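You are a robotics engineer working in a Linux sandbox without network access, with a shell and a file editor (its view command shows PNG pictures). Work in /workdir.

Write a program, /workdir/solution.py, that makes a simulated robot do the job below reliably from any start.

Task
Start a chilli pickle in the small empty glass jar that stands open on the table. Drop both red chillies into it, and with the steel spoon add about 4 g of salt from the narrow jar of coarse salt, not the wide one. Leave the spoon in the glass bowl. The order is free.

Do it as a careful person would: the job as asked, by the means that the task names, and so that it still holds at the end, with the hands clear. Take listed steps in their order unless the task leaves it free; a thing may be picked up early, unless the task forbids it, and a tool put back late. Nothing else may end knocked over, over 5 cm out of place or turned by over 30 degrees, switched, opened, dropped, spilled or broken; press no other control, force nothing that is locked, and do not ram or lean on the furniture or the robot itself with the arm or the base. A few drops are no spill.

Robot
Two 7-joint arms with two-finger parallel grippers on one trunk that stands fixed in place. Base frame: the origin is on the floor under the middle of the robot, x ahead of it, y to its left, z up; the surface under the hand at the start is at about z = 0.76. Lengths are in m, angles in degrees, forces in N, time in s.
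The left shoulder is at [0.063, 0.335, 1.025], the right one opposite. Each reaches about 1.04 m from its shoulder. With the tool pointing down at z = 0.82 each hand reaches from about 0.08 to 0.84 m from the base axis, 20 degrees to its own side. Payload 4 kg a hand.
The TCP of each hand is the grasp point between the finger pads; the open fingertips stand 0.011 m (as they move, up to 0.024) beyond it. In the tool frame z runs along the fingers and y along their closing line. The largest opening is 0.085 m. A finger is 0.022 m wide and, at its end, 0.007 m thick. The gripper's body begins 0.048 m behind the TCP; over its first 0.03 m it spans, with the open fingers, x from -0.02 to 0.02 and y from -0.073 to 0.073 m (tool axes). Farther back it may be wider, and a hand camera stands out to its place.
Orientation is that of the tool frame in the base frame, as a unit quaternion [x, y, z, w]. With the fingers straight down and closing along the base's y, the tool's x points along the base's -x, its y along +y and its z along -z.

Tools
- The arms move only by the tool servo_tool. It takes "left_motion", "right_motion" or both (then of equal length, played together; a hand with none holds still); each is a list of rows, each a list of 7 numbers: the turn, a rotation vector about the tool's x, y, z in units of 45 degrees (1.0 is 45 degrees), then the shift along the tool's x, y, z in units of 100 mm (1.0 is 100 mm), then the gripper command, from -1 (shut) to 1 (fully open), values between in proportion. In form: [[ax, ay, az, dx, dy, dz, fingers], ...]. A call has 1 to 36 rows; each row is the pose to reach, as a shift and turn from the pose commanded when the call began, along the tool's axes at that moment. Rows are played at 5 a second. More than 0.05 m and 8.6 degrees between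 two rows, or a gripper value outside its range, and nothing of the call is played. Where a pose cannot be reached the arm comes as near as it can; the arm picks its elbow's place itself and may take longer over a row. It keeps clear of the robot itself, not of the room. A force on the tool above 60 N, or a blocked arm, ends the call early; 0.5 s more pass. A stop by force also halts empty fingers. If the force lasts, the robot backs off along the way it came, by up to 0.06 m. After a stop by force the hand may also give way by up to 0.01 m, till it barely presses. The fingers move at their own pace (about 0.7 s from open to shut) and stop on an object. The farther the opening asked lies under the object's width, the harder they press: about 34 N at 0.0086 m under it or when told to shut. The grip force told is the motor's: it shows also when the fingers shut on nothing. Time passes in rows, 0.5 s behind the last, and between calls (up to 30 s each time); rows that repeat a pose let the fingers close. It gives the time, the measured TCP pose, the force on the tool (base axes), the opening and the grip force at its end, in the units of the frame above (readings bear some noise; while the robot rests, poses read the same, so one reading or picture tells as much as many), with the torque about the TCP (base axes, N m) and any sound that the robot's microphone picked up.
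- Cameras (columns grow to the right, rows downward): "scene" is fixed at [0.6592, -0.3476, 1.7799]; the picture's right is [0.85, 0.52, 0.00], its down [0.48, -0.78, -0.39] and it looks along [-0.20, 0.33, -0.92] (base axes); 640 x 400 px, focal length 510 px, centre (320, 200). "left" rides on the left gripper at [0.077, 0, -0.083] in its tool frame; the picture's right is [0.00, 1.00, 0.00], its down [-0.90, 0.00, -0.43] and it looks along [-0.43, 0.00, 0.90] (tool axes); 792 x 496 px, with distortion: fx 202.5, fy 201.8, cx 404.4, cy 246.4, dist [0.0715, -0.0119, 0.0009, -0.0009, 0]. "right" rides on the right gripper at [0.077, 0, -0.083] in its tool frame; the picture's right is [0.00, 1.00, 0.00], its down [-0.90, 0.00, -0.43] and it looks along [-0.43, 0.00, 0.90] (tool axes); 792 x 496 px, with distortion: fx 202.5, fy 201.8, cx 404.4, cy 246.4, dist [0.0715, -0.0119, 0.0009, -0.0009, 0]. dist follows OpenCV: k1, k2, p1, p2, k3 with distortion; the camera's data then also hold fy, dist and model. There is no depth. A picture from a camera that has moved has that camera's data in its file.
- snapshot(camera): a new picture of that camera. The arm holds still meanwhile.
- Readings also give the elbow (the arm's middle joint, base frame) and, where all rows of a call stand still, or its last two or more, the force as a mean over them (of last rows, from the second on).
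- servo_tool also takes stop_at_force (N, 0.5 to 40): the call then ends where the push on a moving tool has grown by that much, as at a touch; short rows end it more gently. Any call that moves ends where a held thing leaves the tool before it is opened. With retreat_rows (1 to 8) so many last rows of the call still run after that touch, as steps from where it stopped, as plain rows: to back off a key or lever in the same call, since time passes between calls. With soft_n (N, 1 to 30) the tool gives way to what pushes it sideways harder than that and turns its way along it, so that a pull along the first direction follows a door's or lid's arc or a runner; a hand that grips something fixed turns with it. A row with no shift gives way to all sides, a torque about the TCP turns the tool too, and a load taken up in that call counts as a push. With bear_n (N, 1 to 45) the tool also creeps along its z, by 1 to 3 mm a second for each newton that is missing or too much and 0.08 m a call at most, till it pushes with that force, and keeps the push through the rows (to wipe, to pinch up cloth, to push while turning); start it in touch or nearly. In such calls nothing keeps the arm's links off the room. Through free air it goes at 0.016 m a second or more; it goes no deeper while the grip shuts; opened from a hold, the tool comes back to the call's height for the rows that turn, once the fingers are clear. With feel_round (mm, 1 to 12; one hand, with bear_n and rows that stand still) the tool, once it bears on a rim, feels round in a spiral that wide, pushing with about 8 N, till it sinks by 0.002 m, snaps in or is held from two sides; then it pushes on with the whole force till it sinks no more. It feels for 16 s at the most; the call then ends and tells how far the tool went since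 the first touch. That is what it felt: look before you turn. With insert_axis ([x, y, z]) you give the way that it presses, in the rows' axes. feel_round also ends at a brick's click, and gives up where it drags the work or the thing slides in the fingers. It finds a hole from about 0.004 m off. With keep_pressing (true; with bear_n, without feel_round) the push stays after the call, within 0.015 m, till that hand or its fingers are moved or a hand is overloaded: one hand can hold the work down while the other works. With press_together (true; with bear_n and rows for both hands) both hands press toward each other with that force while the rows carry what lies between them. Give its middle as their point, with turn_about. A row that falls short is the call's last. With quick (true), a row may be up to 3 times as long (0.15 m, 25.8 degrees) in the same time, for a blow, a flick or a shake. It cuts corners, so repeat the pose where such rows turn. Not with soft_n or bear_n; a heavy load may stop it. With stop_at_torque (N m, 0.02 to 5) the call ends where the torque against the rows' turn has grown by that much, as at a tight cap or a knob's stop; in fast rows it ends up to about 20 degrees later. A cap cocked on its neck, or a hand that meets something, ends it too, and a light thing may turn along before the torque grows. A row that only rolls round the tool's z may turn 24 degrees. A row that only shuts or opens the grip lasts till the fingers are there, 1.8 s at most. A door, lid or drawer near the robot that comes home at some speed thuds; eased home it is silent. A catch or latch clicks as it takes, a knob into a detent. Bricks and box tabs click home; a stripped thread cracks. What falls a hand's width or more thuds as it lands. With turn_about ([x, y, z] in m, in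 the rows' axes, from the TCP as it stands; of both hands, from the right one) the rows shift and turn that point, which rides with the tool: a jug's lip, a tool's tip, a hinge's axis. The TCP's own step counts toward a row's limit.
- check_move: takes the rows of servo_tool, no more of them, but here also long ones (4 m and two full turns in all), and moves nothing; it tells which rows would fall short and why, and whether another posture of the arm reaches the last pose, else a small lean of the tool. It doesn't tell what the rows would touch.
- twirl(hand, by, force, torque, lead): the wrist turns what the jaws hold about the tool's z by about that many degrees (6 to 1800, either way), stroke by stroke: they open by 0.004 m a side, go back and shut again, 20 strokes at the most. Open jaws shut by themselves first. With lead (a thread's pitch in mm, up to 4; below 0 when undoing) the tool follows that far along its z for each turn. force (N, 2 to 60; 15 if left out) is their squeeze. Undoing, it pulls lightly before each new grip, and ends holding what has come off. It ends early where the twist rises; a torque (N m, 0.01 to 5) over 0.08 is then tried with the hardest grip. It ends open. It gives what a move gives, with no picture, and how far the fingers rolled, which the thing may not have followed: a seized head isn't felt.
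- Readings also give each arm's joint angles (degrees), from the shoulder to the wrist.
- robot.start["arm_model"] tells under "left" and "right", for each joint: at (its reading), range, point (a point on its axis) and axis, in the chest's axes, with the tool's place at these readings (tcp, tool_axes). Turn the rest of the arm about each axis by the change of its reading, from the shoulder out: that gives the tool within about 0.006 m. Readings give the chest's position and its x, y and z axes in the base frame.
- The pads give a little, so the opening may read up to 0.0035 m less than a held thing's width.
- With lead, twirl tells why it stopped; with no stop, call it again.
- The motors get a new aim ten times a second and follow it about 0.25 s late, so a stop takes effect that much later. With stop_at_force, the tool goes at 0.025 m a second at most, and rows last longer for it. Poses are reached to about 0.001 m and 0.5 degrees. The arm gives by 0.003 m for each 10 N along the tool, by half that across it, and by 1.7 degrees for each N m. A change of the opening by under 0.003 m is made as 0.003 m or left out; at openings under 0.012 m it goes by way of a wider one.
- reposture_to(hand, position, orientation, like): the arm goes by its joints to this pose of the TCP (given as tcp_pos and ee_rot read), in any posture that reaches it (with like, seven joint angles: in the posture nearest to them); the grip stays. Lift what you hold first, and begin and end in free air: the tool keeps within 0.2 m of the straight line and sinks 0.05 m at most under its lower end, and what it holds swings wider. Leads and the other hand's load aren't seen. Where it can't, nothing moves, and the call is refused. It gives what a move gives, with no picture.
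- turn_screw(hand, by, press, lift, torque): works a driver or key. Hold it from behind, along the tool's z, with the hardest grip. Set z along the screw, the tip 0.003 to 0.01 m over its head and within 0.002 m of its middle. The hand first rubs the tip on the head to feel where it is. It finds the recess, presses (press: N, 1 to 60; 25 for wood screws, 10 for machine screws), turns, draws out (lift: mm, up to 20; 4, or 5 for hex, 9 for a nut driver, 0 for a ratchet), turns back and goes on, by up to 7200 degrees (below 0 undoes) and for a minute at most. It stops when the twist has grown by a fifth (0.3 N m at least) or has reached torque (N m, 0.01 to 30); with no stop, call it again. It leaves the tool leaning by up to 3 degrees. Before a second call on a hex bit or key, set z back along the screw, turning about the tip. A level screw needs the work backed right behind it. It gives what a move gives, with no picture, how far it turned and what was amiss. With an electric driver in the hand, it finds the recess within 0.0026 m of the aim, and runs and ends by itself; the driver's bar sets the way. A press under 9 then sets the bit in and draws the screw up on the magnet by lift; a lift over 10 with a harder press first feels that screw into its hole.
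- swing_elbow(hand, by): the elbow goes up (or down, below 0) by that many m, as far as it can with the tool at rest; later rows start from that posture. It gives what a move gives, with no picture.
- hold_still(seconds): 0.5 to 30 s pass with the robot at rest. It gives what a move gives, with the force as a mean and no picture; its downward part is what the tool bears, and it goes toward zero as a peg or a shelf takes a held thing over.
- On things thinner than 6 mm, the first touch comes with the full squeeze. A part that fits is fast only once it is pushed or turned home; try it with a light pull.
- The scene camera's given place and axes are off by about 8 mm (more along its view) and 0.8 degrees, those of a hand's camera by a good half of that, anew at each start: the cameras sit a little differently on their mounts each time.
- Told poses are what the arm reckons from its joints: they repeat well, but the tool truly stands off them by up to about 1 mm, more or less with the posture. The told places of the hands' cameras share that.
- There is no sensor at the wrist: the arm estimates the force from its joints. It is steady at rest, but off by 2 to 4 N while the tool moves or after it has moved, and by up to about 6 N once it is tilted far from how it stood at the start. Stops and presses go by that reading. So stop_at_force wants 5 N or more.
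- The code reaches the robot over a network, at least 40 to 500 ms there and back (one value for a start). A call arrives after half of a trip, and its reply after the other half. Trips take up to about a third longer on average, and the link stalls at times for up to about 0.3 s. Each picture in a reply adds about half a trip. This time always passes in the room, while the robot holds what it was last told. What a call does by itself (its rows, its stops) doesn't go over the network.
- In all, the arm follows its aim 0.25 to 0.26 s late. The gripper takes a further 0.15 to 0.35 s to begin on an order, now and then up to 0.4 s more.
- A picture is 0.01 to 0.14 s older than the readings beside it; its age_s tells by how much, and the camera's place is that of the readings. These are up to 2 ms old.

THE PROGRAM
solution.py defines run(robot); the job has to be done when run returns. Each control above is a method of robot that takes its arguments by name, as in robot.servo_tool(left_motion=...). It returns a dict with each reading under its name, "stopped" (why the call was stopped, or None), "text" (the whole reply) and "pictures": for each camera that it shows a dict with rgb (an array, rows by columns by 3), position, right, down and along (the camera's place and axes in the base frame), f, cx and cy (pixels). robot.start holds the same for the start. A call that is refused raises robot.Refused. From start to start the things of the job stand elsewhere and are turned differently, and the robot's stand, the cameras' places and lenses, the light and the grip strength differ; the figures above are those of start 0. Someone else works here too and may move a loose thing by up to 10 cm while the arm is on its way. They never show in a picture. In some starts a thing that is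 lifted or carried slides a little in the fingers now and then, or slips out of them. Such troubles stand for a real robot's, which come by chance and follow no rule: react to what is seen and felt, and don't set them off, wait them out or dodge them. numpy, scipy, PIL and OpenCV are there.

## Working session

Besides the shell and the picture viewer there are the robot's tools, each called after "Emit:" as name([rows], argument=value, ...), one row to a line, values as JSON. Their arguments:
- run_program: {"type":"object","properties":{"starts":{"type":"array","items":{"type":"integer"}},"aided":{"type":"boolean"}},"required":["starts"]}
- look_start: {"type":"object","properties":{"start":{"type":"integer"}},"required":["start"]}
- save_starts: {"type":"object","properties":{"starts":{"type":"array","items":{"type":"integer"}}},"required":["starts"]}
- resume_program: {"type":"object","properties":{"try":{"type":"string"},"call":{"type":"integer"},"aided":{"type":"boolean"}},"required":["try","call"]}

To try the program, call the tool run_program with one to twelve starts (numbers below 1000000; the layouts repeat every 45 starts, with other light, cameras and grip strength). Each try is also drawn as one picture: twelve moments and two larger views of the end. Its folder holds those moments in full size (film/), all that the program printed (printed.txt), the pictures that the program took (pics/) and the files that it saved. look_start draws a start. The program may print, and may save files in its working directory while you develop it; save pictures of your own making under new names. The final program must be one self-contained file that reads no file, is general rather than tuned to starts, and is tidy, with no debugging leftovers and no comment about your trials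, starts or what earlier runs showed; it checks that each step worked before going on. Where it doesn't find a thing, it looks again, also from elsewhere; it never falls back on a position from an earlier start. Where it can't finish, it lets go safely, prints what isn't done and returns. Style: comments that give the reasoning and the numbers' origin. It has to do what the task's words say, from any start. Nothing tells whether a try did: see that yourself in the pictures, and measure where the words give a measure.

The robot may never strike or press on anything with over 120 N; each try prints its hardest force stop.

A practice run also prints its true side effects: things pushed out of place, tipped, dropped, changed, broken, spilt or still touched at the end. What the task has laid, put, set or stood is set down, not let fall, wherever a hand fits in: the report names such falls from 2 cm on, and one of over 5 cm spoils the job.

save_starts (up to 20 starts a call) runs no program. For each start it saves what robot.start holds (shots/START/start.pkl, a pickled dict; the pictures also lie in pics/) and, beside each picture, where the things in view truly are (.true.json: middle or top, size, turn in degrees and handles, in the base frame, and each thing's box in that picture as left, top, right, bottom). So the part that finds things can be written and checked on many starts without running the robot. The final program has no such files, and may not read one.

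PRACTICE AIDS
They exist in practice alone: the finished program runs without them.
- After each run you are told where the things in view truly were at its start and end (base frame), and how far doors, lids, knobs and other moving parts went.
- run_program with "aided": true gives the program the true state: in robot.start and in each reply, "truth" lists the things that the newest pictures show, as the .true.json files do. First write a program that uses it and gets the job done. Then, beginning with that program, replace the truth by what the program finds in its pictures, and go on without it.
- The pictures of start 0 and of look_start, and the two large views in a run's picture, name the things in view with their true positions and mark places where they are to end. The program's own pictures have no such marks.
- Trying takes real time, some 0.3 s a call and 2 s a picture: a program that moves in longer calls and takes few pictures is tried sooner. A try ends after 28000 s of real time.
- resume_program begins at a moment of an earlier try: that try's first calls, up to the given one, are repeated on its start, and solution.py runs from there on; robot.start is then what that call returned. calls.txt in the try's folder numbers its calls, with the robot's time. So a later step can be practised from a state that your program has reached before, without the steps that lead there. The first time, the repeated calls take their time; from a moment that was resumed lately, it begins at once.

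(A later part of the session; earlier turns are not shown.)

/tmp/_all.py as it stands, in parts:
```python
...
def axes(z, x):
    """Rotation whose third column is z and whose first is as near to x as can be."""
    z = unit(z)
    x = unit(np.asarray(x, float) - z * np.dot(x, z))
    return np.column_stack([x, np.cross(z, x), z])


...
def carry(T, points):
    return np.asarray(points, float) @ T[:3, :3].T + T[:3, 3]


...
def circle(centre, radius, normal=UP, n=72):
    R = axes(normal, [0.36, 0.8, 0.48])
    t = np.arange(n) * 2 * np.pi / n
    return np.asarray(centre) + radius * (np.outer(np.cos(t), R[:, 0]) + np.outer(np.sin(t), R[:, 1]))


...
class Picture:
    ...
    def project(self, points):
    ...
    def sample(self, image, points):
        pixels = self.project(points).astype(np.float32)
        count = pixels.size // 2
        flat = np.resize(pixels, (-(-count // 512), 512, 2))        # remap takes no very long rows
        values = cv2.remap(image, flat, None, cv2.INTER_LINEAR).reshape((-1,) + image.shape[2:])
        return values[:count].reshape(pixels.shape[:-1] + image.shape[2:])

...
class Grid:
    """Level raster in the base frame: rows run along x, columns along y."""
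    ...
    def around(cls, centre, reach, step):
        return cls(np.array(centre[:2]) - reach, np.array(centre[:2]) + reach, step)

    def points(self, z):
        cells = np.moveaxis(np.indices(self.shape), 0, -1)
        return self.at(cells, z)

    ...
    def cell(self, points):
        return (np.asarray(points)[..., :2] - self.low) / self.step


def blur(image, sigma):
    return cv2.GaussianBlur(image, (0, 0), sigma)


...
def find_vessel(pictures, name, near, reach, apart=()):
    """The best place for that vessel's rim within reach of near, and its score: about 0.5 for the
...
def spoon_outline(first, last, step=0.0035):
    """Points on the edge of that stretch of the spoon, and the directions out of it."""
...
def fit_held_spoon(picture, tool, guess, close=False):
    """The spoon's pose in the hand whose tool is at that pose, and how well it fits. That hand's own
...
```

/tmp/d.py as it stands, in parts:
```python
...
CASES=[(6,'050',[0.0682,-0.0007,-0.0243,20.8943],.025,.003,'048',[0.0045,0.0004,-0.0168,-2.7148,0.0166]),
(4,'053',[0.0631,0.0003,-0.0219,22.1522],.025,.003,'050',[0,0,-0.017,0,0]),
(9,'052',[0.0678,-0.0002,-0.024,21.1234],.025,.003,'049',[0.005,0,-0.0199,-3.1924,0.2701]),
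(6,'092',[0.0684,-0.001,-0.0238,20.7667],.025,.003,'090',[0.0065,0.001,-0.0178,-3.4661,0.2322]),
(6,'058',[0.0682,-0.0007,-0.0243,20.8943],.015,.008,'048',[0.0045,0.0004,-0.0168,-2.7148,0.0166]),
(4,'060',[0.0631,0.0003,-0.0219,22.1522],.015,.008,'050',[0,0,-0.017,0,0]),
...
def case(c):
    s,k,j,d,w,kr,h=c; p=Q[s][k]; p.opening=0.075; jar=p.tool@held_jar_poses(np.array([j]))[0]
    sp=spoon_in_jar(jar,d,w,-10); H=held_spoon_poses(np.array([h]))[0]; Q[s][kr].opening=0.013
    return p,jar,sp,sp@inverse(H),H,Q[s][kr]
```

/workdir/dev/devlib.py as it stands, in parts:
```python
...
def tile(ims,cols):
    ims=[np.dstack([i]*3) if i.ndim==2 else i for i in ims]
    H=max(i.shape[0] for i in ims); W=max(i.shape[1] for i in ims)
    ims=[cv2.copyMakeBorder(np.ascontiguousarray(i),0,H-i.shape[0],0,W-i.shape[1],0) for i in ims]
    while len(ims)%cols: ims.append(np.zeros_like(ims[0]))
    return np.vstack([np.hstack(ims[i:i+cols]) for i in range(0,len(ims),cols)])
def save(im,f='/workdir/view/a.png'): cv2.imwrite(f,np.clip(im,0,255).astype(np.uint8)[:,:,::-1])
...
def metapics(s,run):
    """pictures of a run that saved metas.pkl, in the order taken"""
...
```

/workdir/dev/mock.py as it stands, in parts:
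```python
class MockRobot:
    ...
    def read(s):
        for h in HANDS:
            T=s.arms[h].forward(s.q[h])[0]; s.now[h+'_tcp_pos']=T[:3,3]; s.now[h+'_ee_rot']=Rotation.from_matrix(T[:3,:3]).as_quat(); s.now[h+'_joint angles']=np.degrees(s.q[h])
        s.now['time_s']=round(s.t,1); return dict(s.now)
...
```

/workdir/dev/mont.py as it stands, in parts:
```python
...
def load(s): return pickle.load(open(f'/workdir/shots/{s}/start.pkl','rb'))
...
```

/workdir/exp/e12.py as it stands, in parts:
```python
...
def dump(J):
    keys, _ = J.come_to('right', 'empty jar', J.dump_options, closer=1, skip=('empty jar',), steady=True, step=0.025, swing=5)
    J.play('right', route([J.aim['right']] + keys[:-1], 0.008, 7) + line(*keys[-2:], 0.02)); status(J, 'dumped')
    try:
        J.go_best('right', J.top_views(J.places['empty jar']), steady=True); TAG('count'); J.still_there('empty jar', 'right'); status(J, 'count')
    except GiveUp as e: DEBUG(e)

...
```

View /workdir/view/a.png

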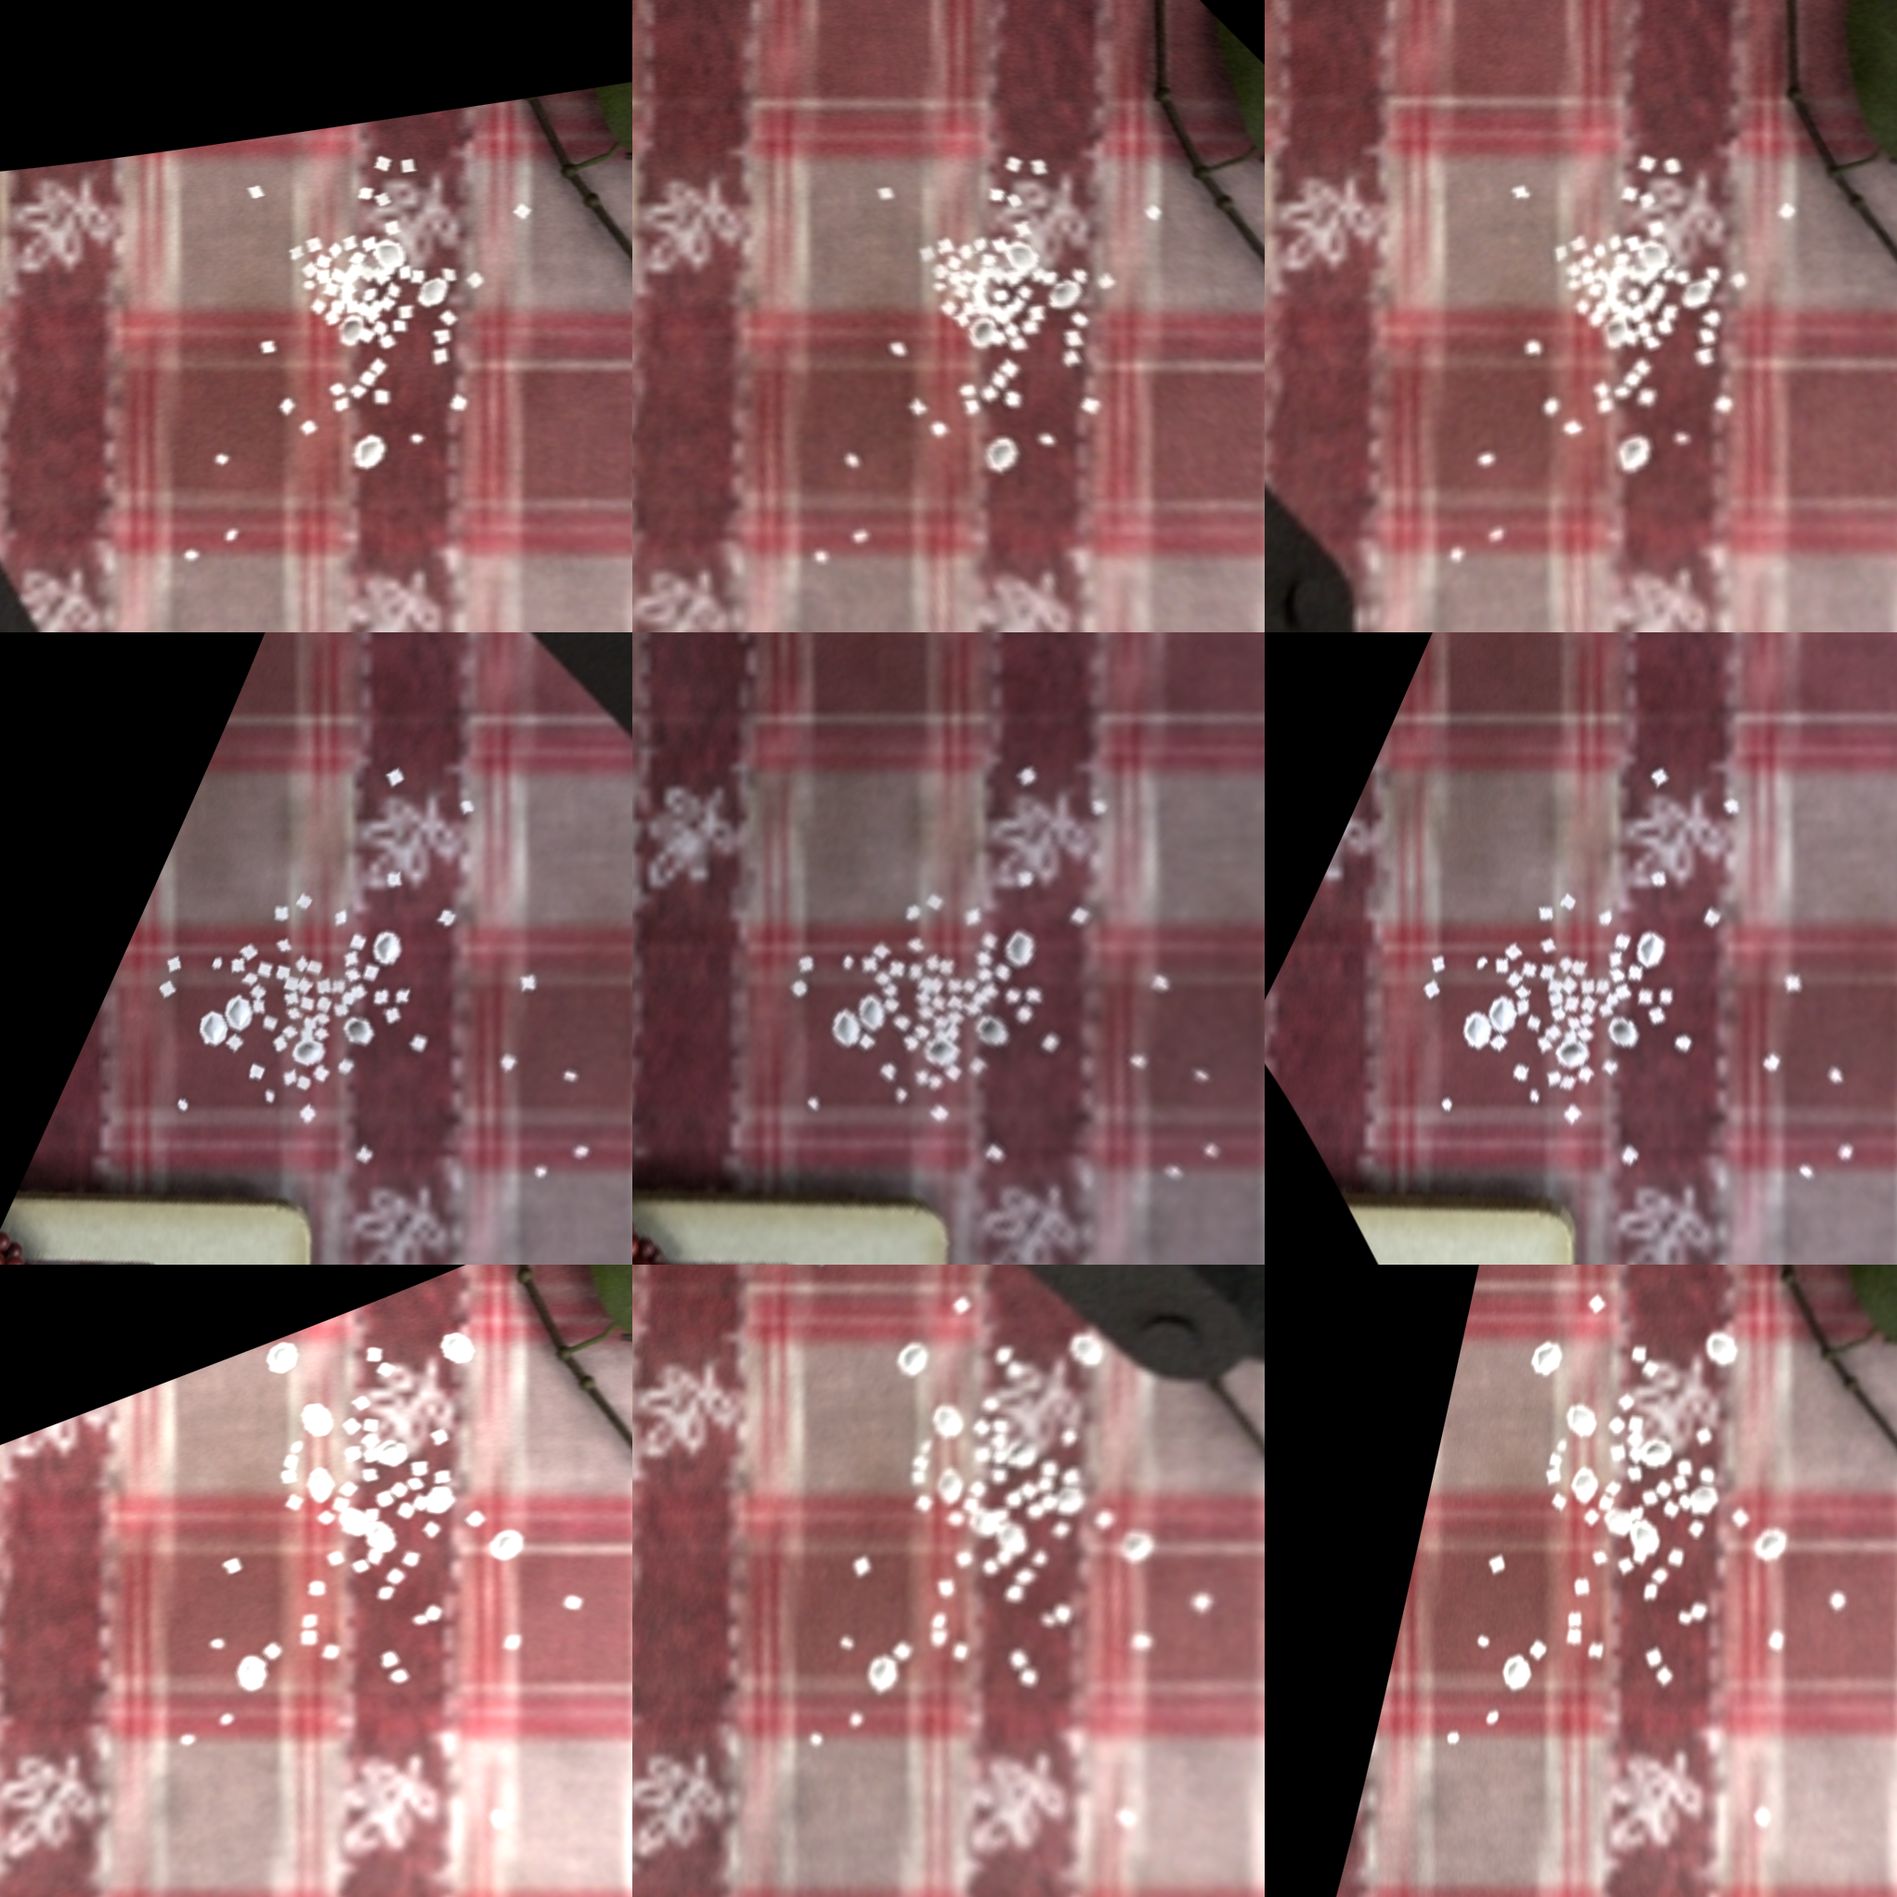

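```bash
cd /workdir && cat > /tmp/a.py <<'E'
exec(open('/workdir/dev/devlib.py').read())
ims=[]
for s in (3,5,7):
    P=[p for p in metapics(s,'012') if p.tag=='spill']
    for l in open(f'/workdir/runs/012_start{s}/log.txt'):
        if l.startswith('spot'): c=np.array(l[6:].split(']')[0].split(),float)[:2]
    g=Grid.around(c+{3:[0.015,0.025],5:[0.02,0.025],7:[0.0,0.025]}[s],0.06,0.000125)
    p=P[2]; big=cv2.resize(p.rgb,None,fx=4,fy=4,interpolation=cv2.INTER_LANCZOS4)
    uv=((p.project(g.points(0.762))+0.5)*4-0.5).astype(np.float32); im=cv2.remap(big,uv,None,cv2.INTER_LINEAR)
    G=im[...,1].astype(np.float32); d=blur(G,7)-blur(G,14); thr=np.percentile(G,99.7)*0.68
    mx=(d==ndimage.maximum_filter(d,19))&(blur(G,5)>thr)&(d>3)
    im=im.copy()
    for i,j in np.argwhere(mx): cv2.circle(im,(int(j),int(i)),3,(0,0,255),-1)
    print(s,mx.sum()); ims.append(im)
save(np.clip(tile(ims,2)*1.0,0,255))
E
python3 /tmp/a.py
```

```text
3 71
5 78
7 77
```

View /workdir/view/a.png

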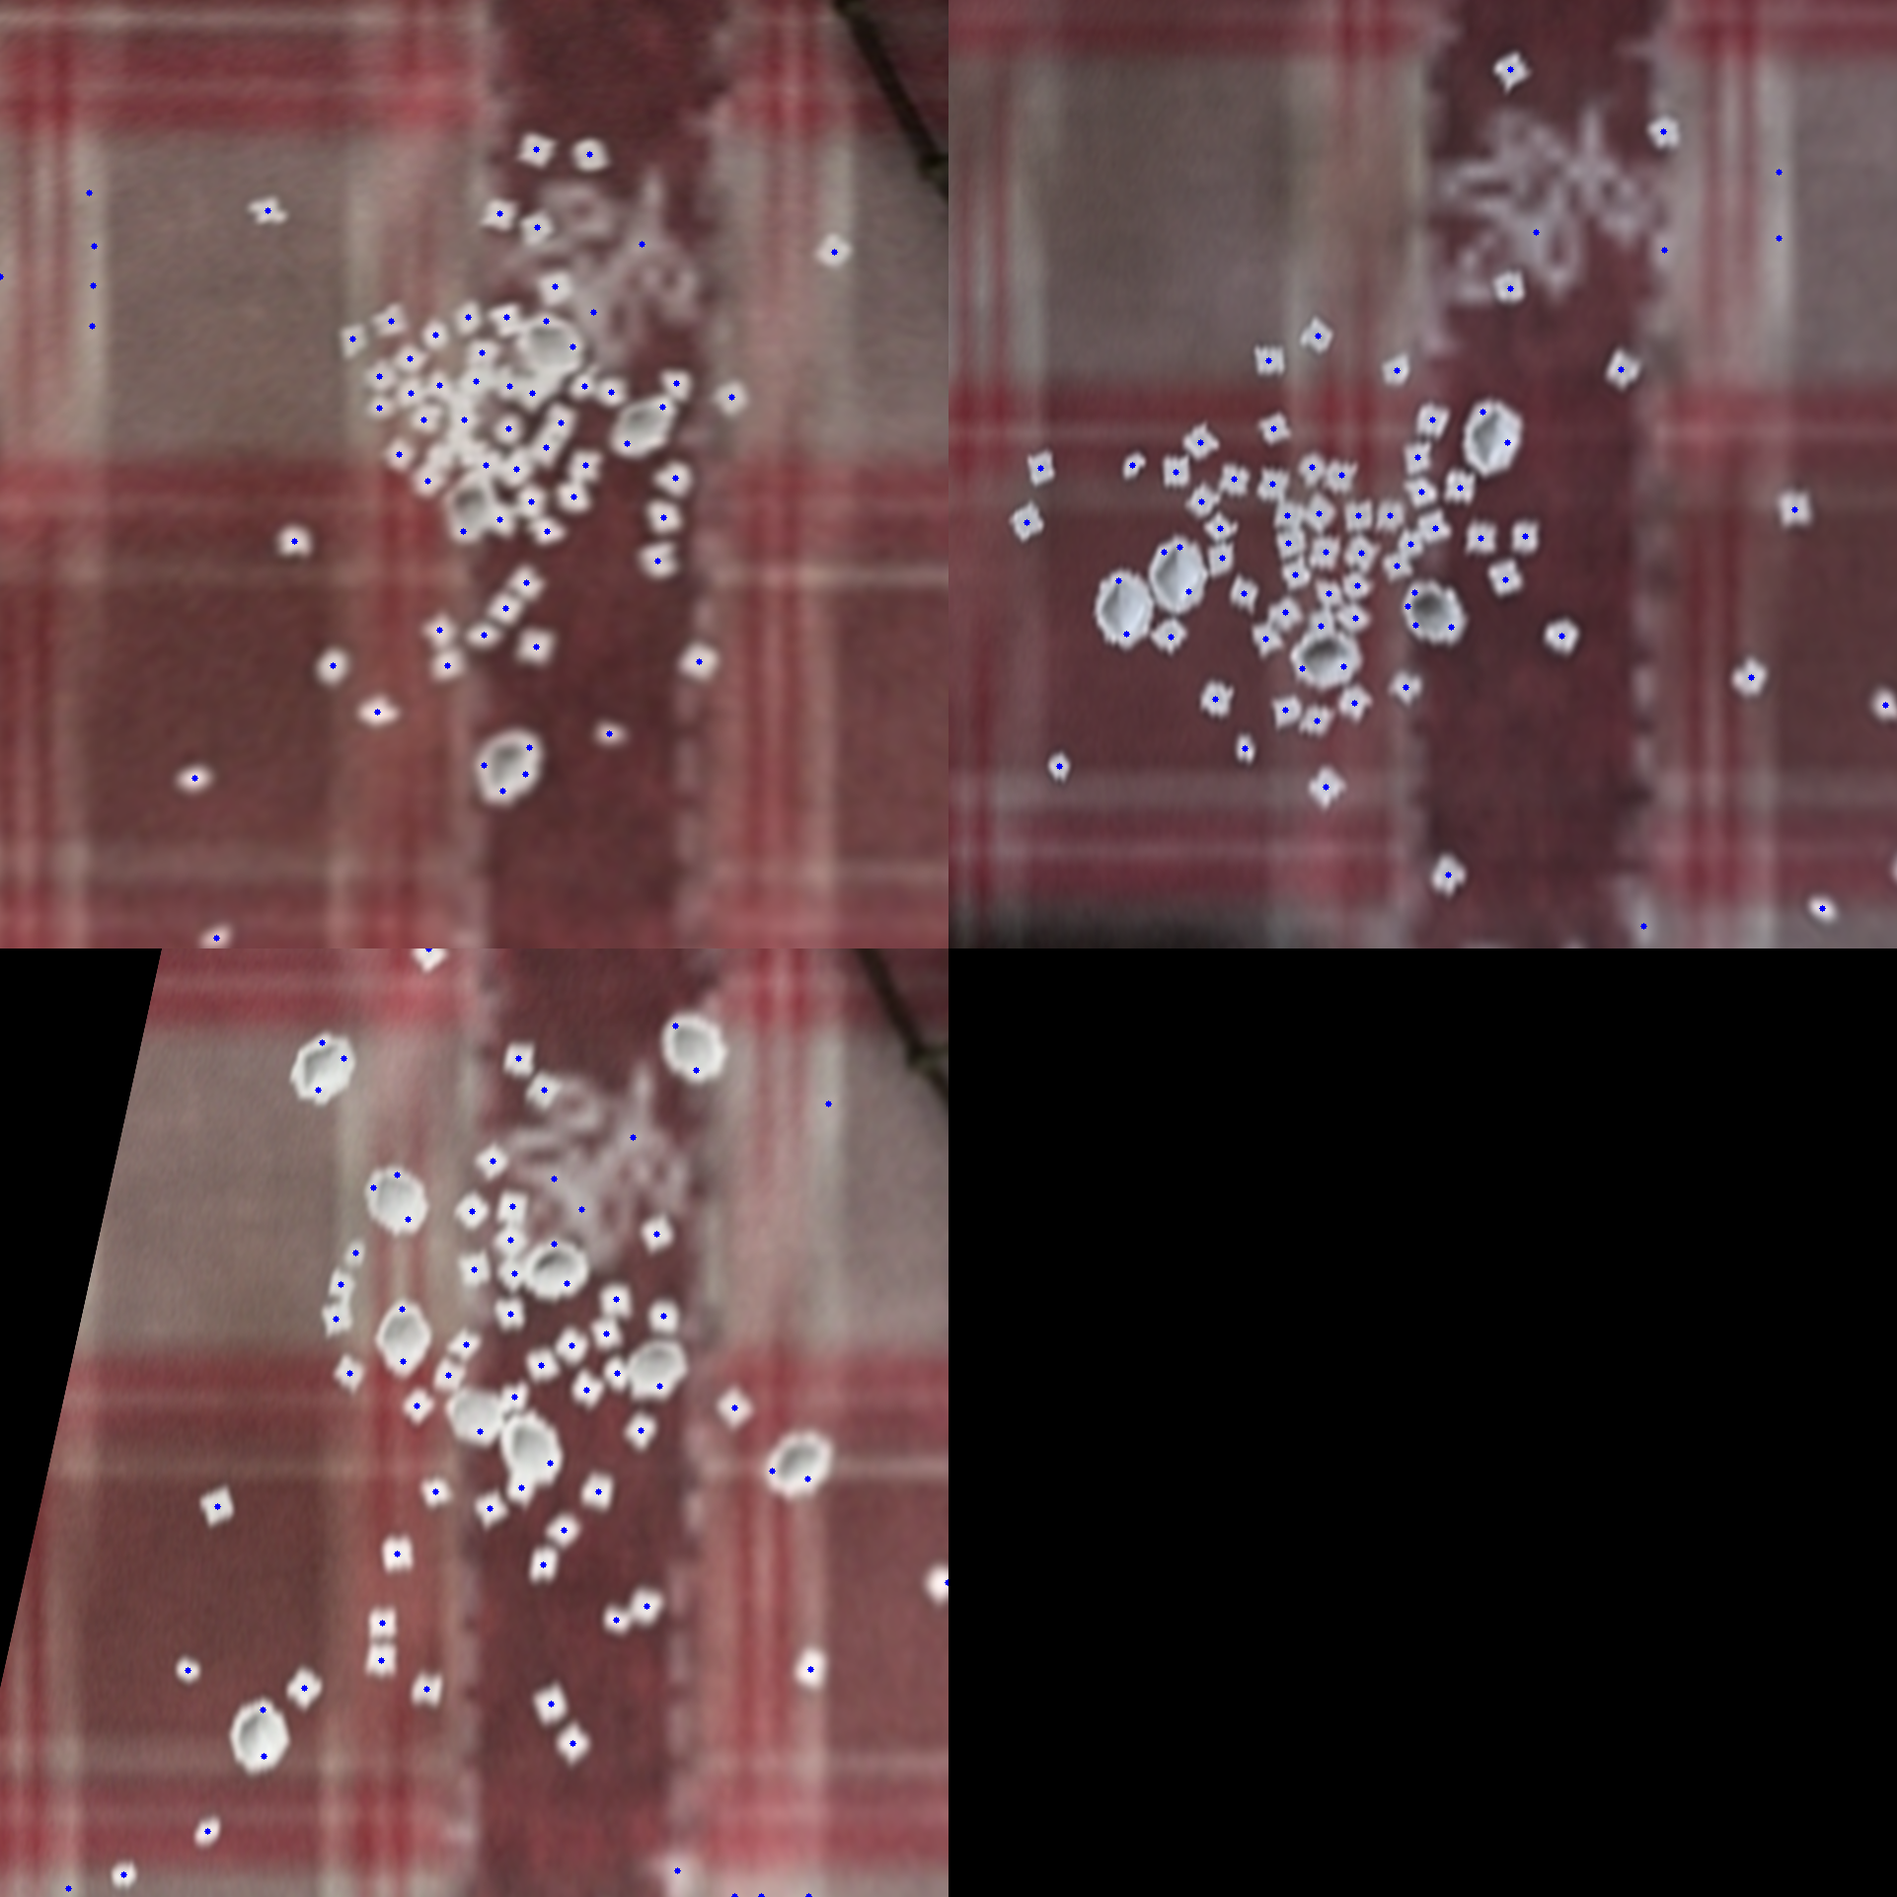

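```bash
cd /workdir
cat > /tmp/a.py <<'E'
exec(open('/workdir/dev/devlib.py').read())
ims=[]
for s in (3,5,7):
    for p in [p for p in metapics(s,'012') if p.tag=='count']:
        pl,sc=find_vessel([p],'empty jar',p.m['places']['empty jar'],0.03); print(s,pl,sc,p.eye)
        g=Grid.around(pl,0.05,0.00016)
        big=cv2.resize(p.rgb,None,fx=4,fy=4,interpolation=cv2.INTER_LANCZOS4)
        uv=((p.project(g.points(0.768))+0.5)*4-0.5).astype(np.float32); im=cv2.remap(big,uv,None,cv2.INTER_LINEAR)
        for u in g.cell(circle(pl,0.037,n=36)): cv2.circle(im,(int(u[1]),int(u[0])),1,(0,255,0),-1)
        ims.append(im)
save(tile([ims[i] for i in (0,2,4,1,3,5)],3))
E
python3 /tmp/a.py; cat > /tmp/b.py <<'E'
exec(open('/workdir/dev/devlib.py').read())
ims=[]
for s in (3,5,7):
    for p in [p for p in metapics(s,'012') if p.tag[:3] in('sco','she') or (p.tag=='empty' and p.k<20)]:
        im=p.rgb[0:290,320:620].copy(); cv2.putText(im,f'{s} {p.tag}',(3,14),0,0.5,(0,255,255),1); ims.append(im)
save(tile(ims,9)[:, :],'/workdir/view/b.png')
E
python3 /tmp/b.py
```

```text
3 [ 0.63099989 -0.1627307   0.878     ] 0.7380970120429993 [ 0.62016486 -0.16993008  0.99948152]
3 [ 0.63114153 -0.16279481  0.878     ] 0.7168367505073547 [ 0.62106675 -0.16993362  0.9997863 ]
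5 [ 0.86978073 -0.07289338  0.878     ] 0.6708227396011353 [ 0.86034015 -0.0791665   1.00003132]
5 [ 0.89085932 -0.06974846  0.878     ] 0.7643253803253174 [ 0.85997286 -0.08084993  0.99996836]
7 [ 0.84908048 -0.07427521  0.878     ] 0.7648603320121765 [ 0.83822481 -0.081179    1.00044997]
7 [ 0.85150713 -0.07066243  0.878     ] 0.7840977311134338 [ 0.83852017 -0.08067597  1.00025568]
```

View /workdir/view/a.png

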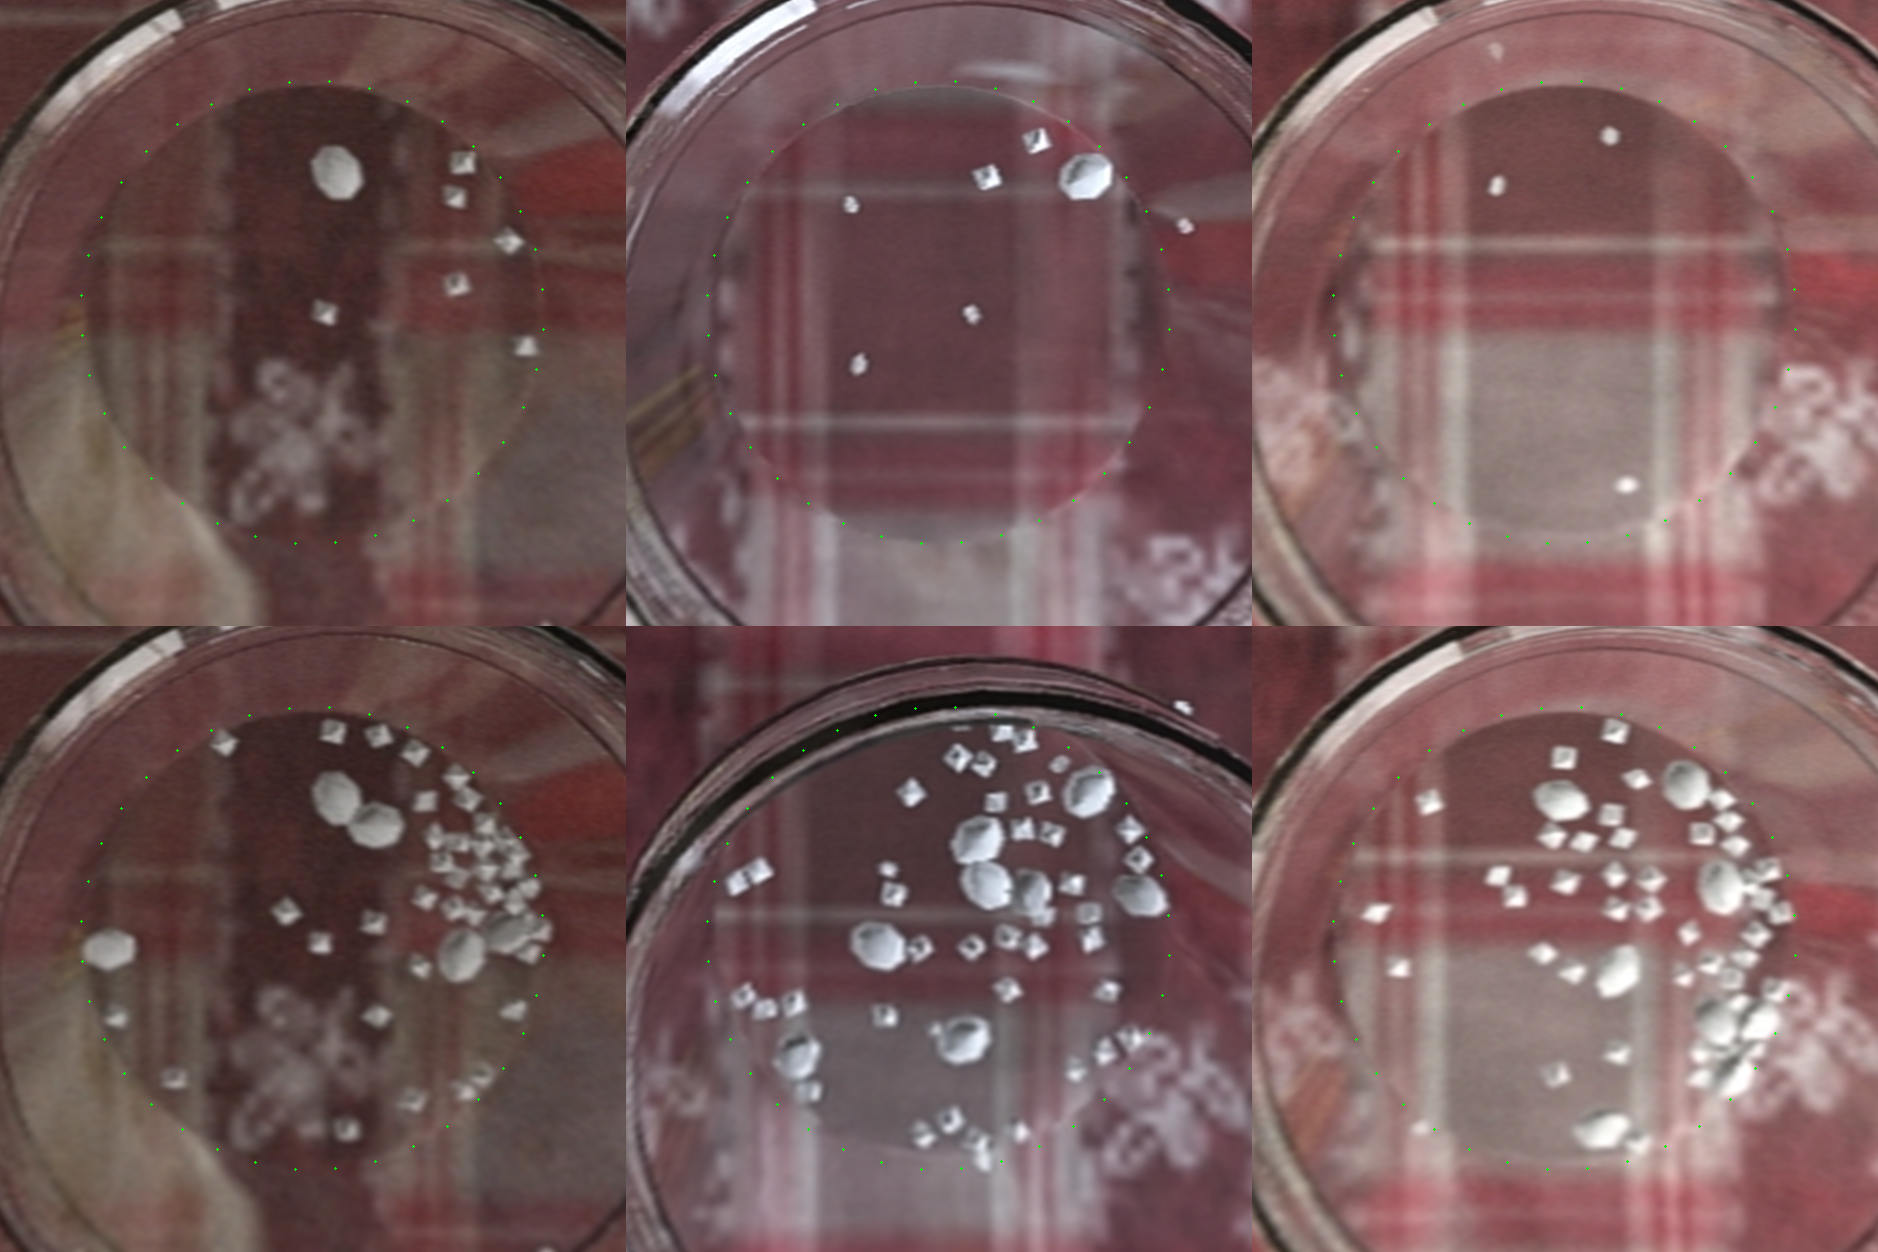

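View /workdir/view/b.png

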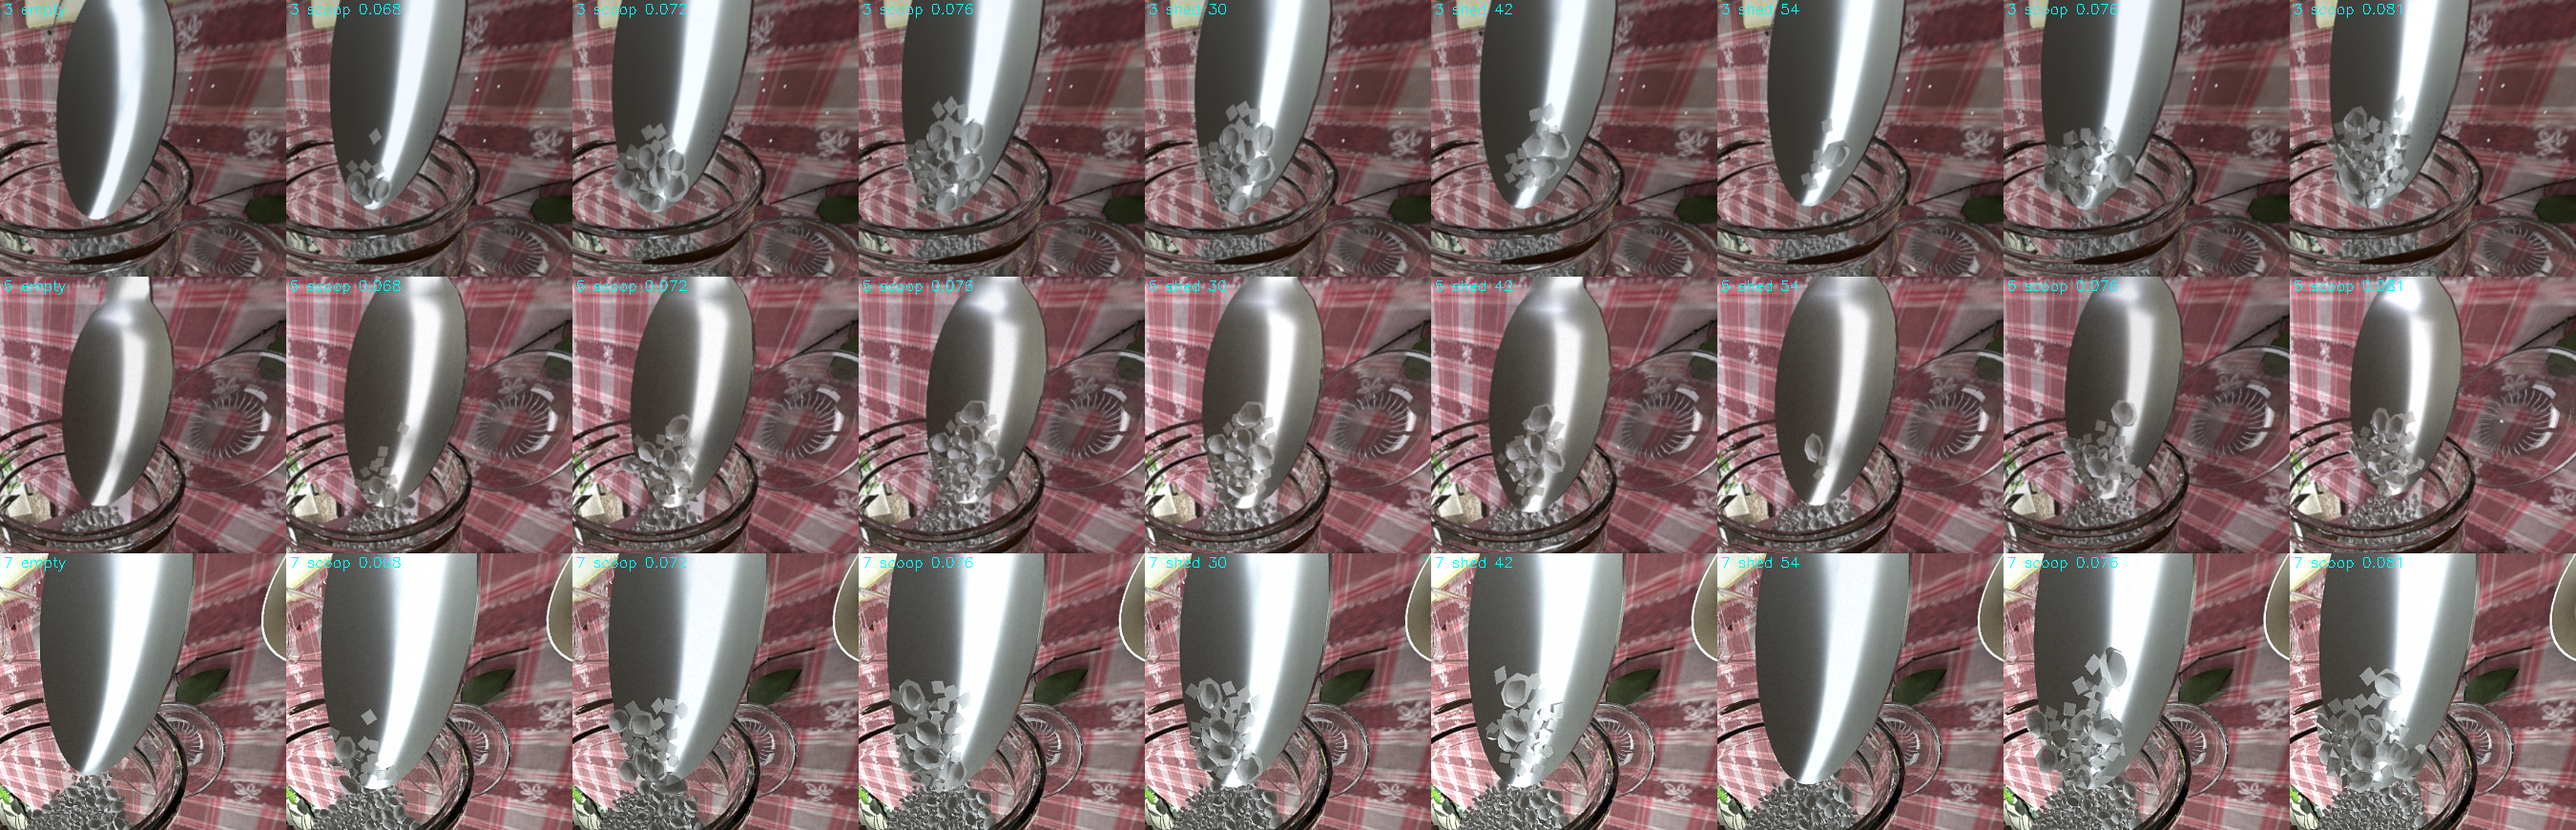

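```bash
cd /workdir && cat > /tmp/mk.py <<'E'
exec(open('/workdir/dev/devlib.py').read())
DEBUG=lambda *a:None
S=[]
known={(3,19):.81,(3,26):4.1,(3,33):5.8,(5,19):.49,(5,26):5.2,(5,33):6.05,(7,19):0,(7,26):5.6,(7,34):6.9}
for s in (3,5,7):
    for p in metapics(s,'012'):
        if p.tag[:3] in('sco','she','emp'):
            T=p.m['tools']['right']; H,f=fit_held_spoon(p,T,p.m['in_hand']['right'],close=True)
            S.append((f'{s}/{p.k} {p.tag}',p,T@H,known.get((s,p.k),0 if p.tag=='empty' else None)))
exec(open('/tmp/d.py').read().split('\n',1)[1])
for c,kn in zip(CASES,[0,0,0,0,None,None,6,None,None,None,6,None]):
    p,jar,sp,tool,H,pr=case(c); H2,_=fit_held_spoon(pr,pr.tool,H); H3,f=fit_held_spoon(p,tool,H2,close=True)
    if f<0.3: H3,f=fit_held_spoon(p,tool,H,close=True)
    S.append((f'011 {c[0]}/{c[1]}',p,tool@H3,kn))
pickle.dump(S,open('/workdir/dev/loads.pkl','wb')); print(len(S))
E
python3 /tmp/mk.py; cat > /tmp/a.py <<'E'
exec(open('/workdir/dev/devlib.py').read())
S=pickle.load(open('/workdir/dev/loads.pkl','rb'))
def facing(p,spoon):
    c=carry(spoon,(-0.005,0,0.152)); R=axes(c-p.eye,spoon[:3,2]); step=0.0002
    u,v=np.meshgrid(np.arange(-0.024,0.02,step),np.arange(-0.022,0.022,step),indexing='ij')
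    return c+u[...,None]*R[:,0]+v[...,None]*R[:,1]
ims=[]
for name,p,sp,kn in S:
    if kn==0 and len(ims)%3: continue
    P=facing(p,sp); im=p.sample(p.rgb,P).copy()
    m=np.zeros(p.rgb.shape[:2],np.uint8); cv2.fillPoly(m,[np.int32(np.rint(p.project(carry(sp,spoon_outline(0.125,1,0.001)[0]))))],1)
    M=p.sample(m,P); e=M-cv2.erode(M,np.ones((3,3))); im[e>0]=(0,255,0)
    cv2.putText(im,f'{name} {kn}',(3,14),0,0.42,(0,255,255),1); ims.append(im)
save(tile(ims,8))
E
python3 /tmp/a.py
```

```text
45
```

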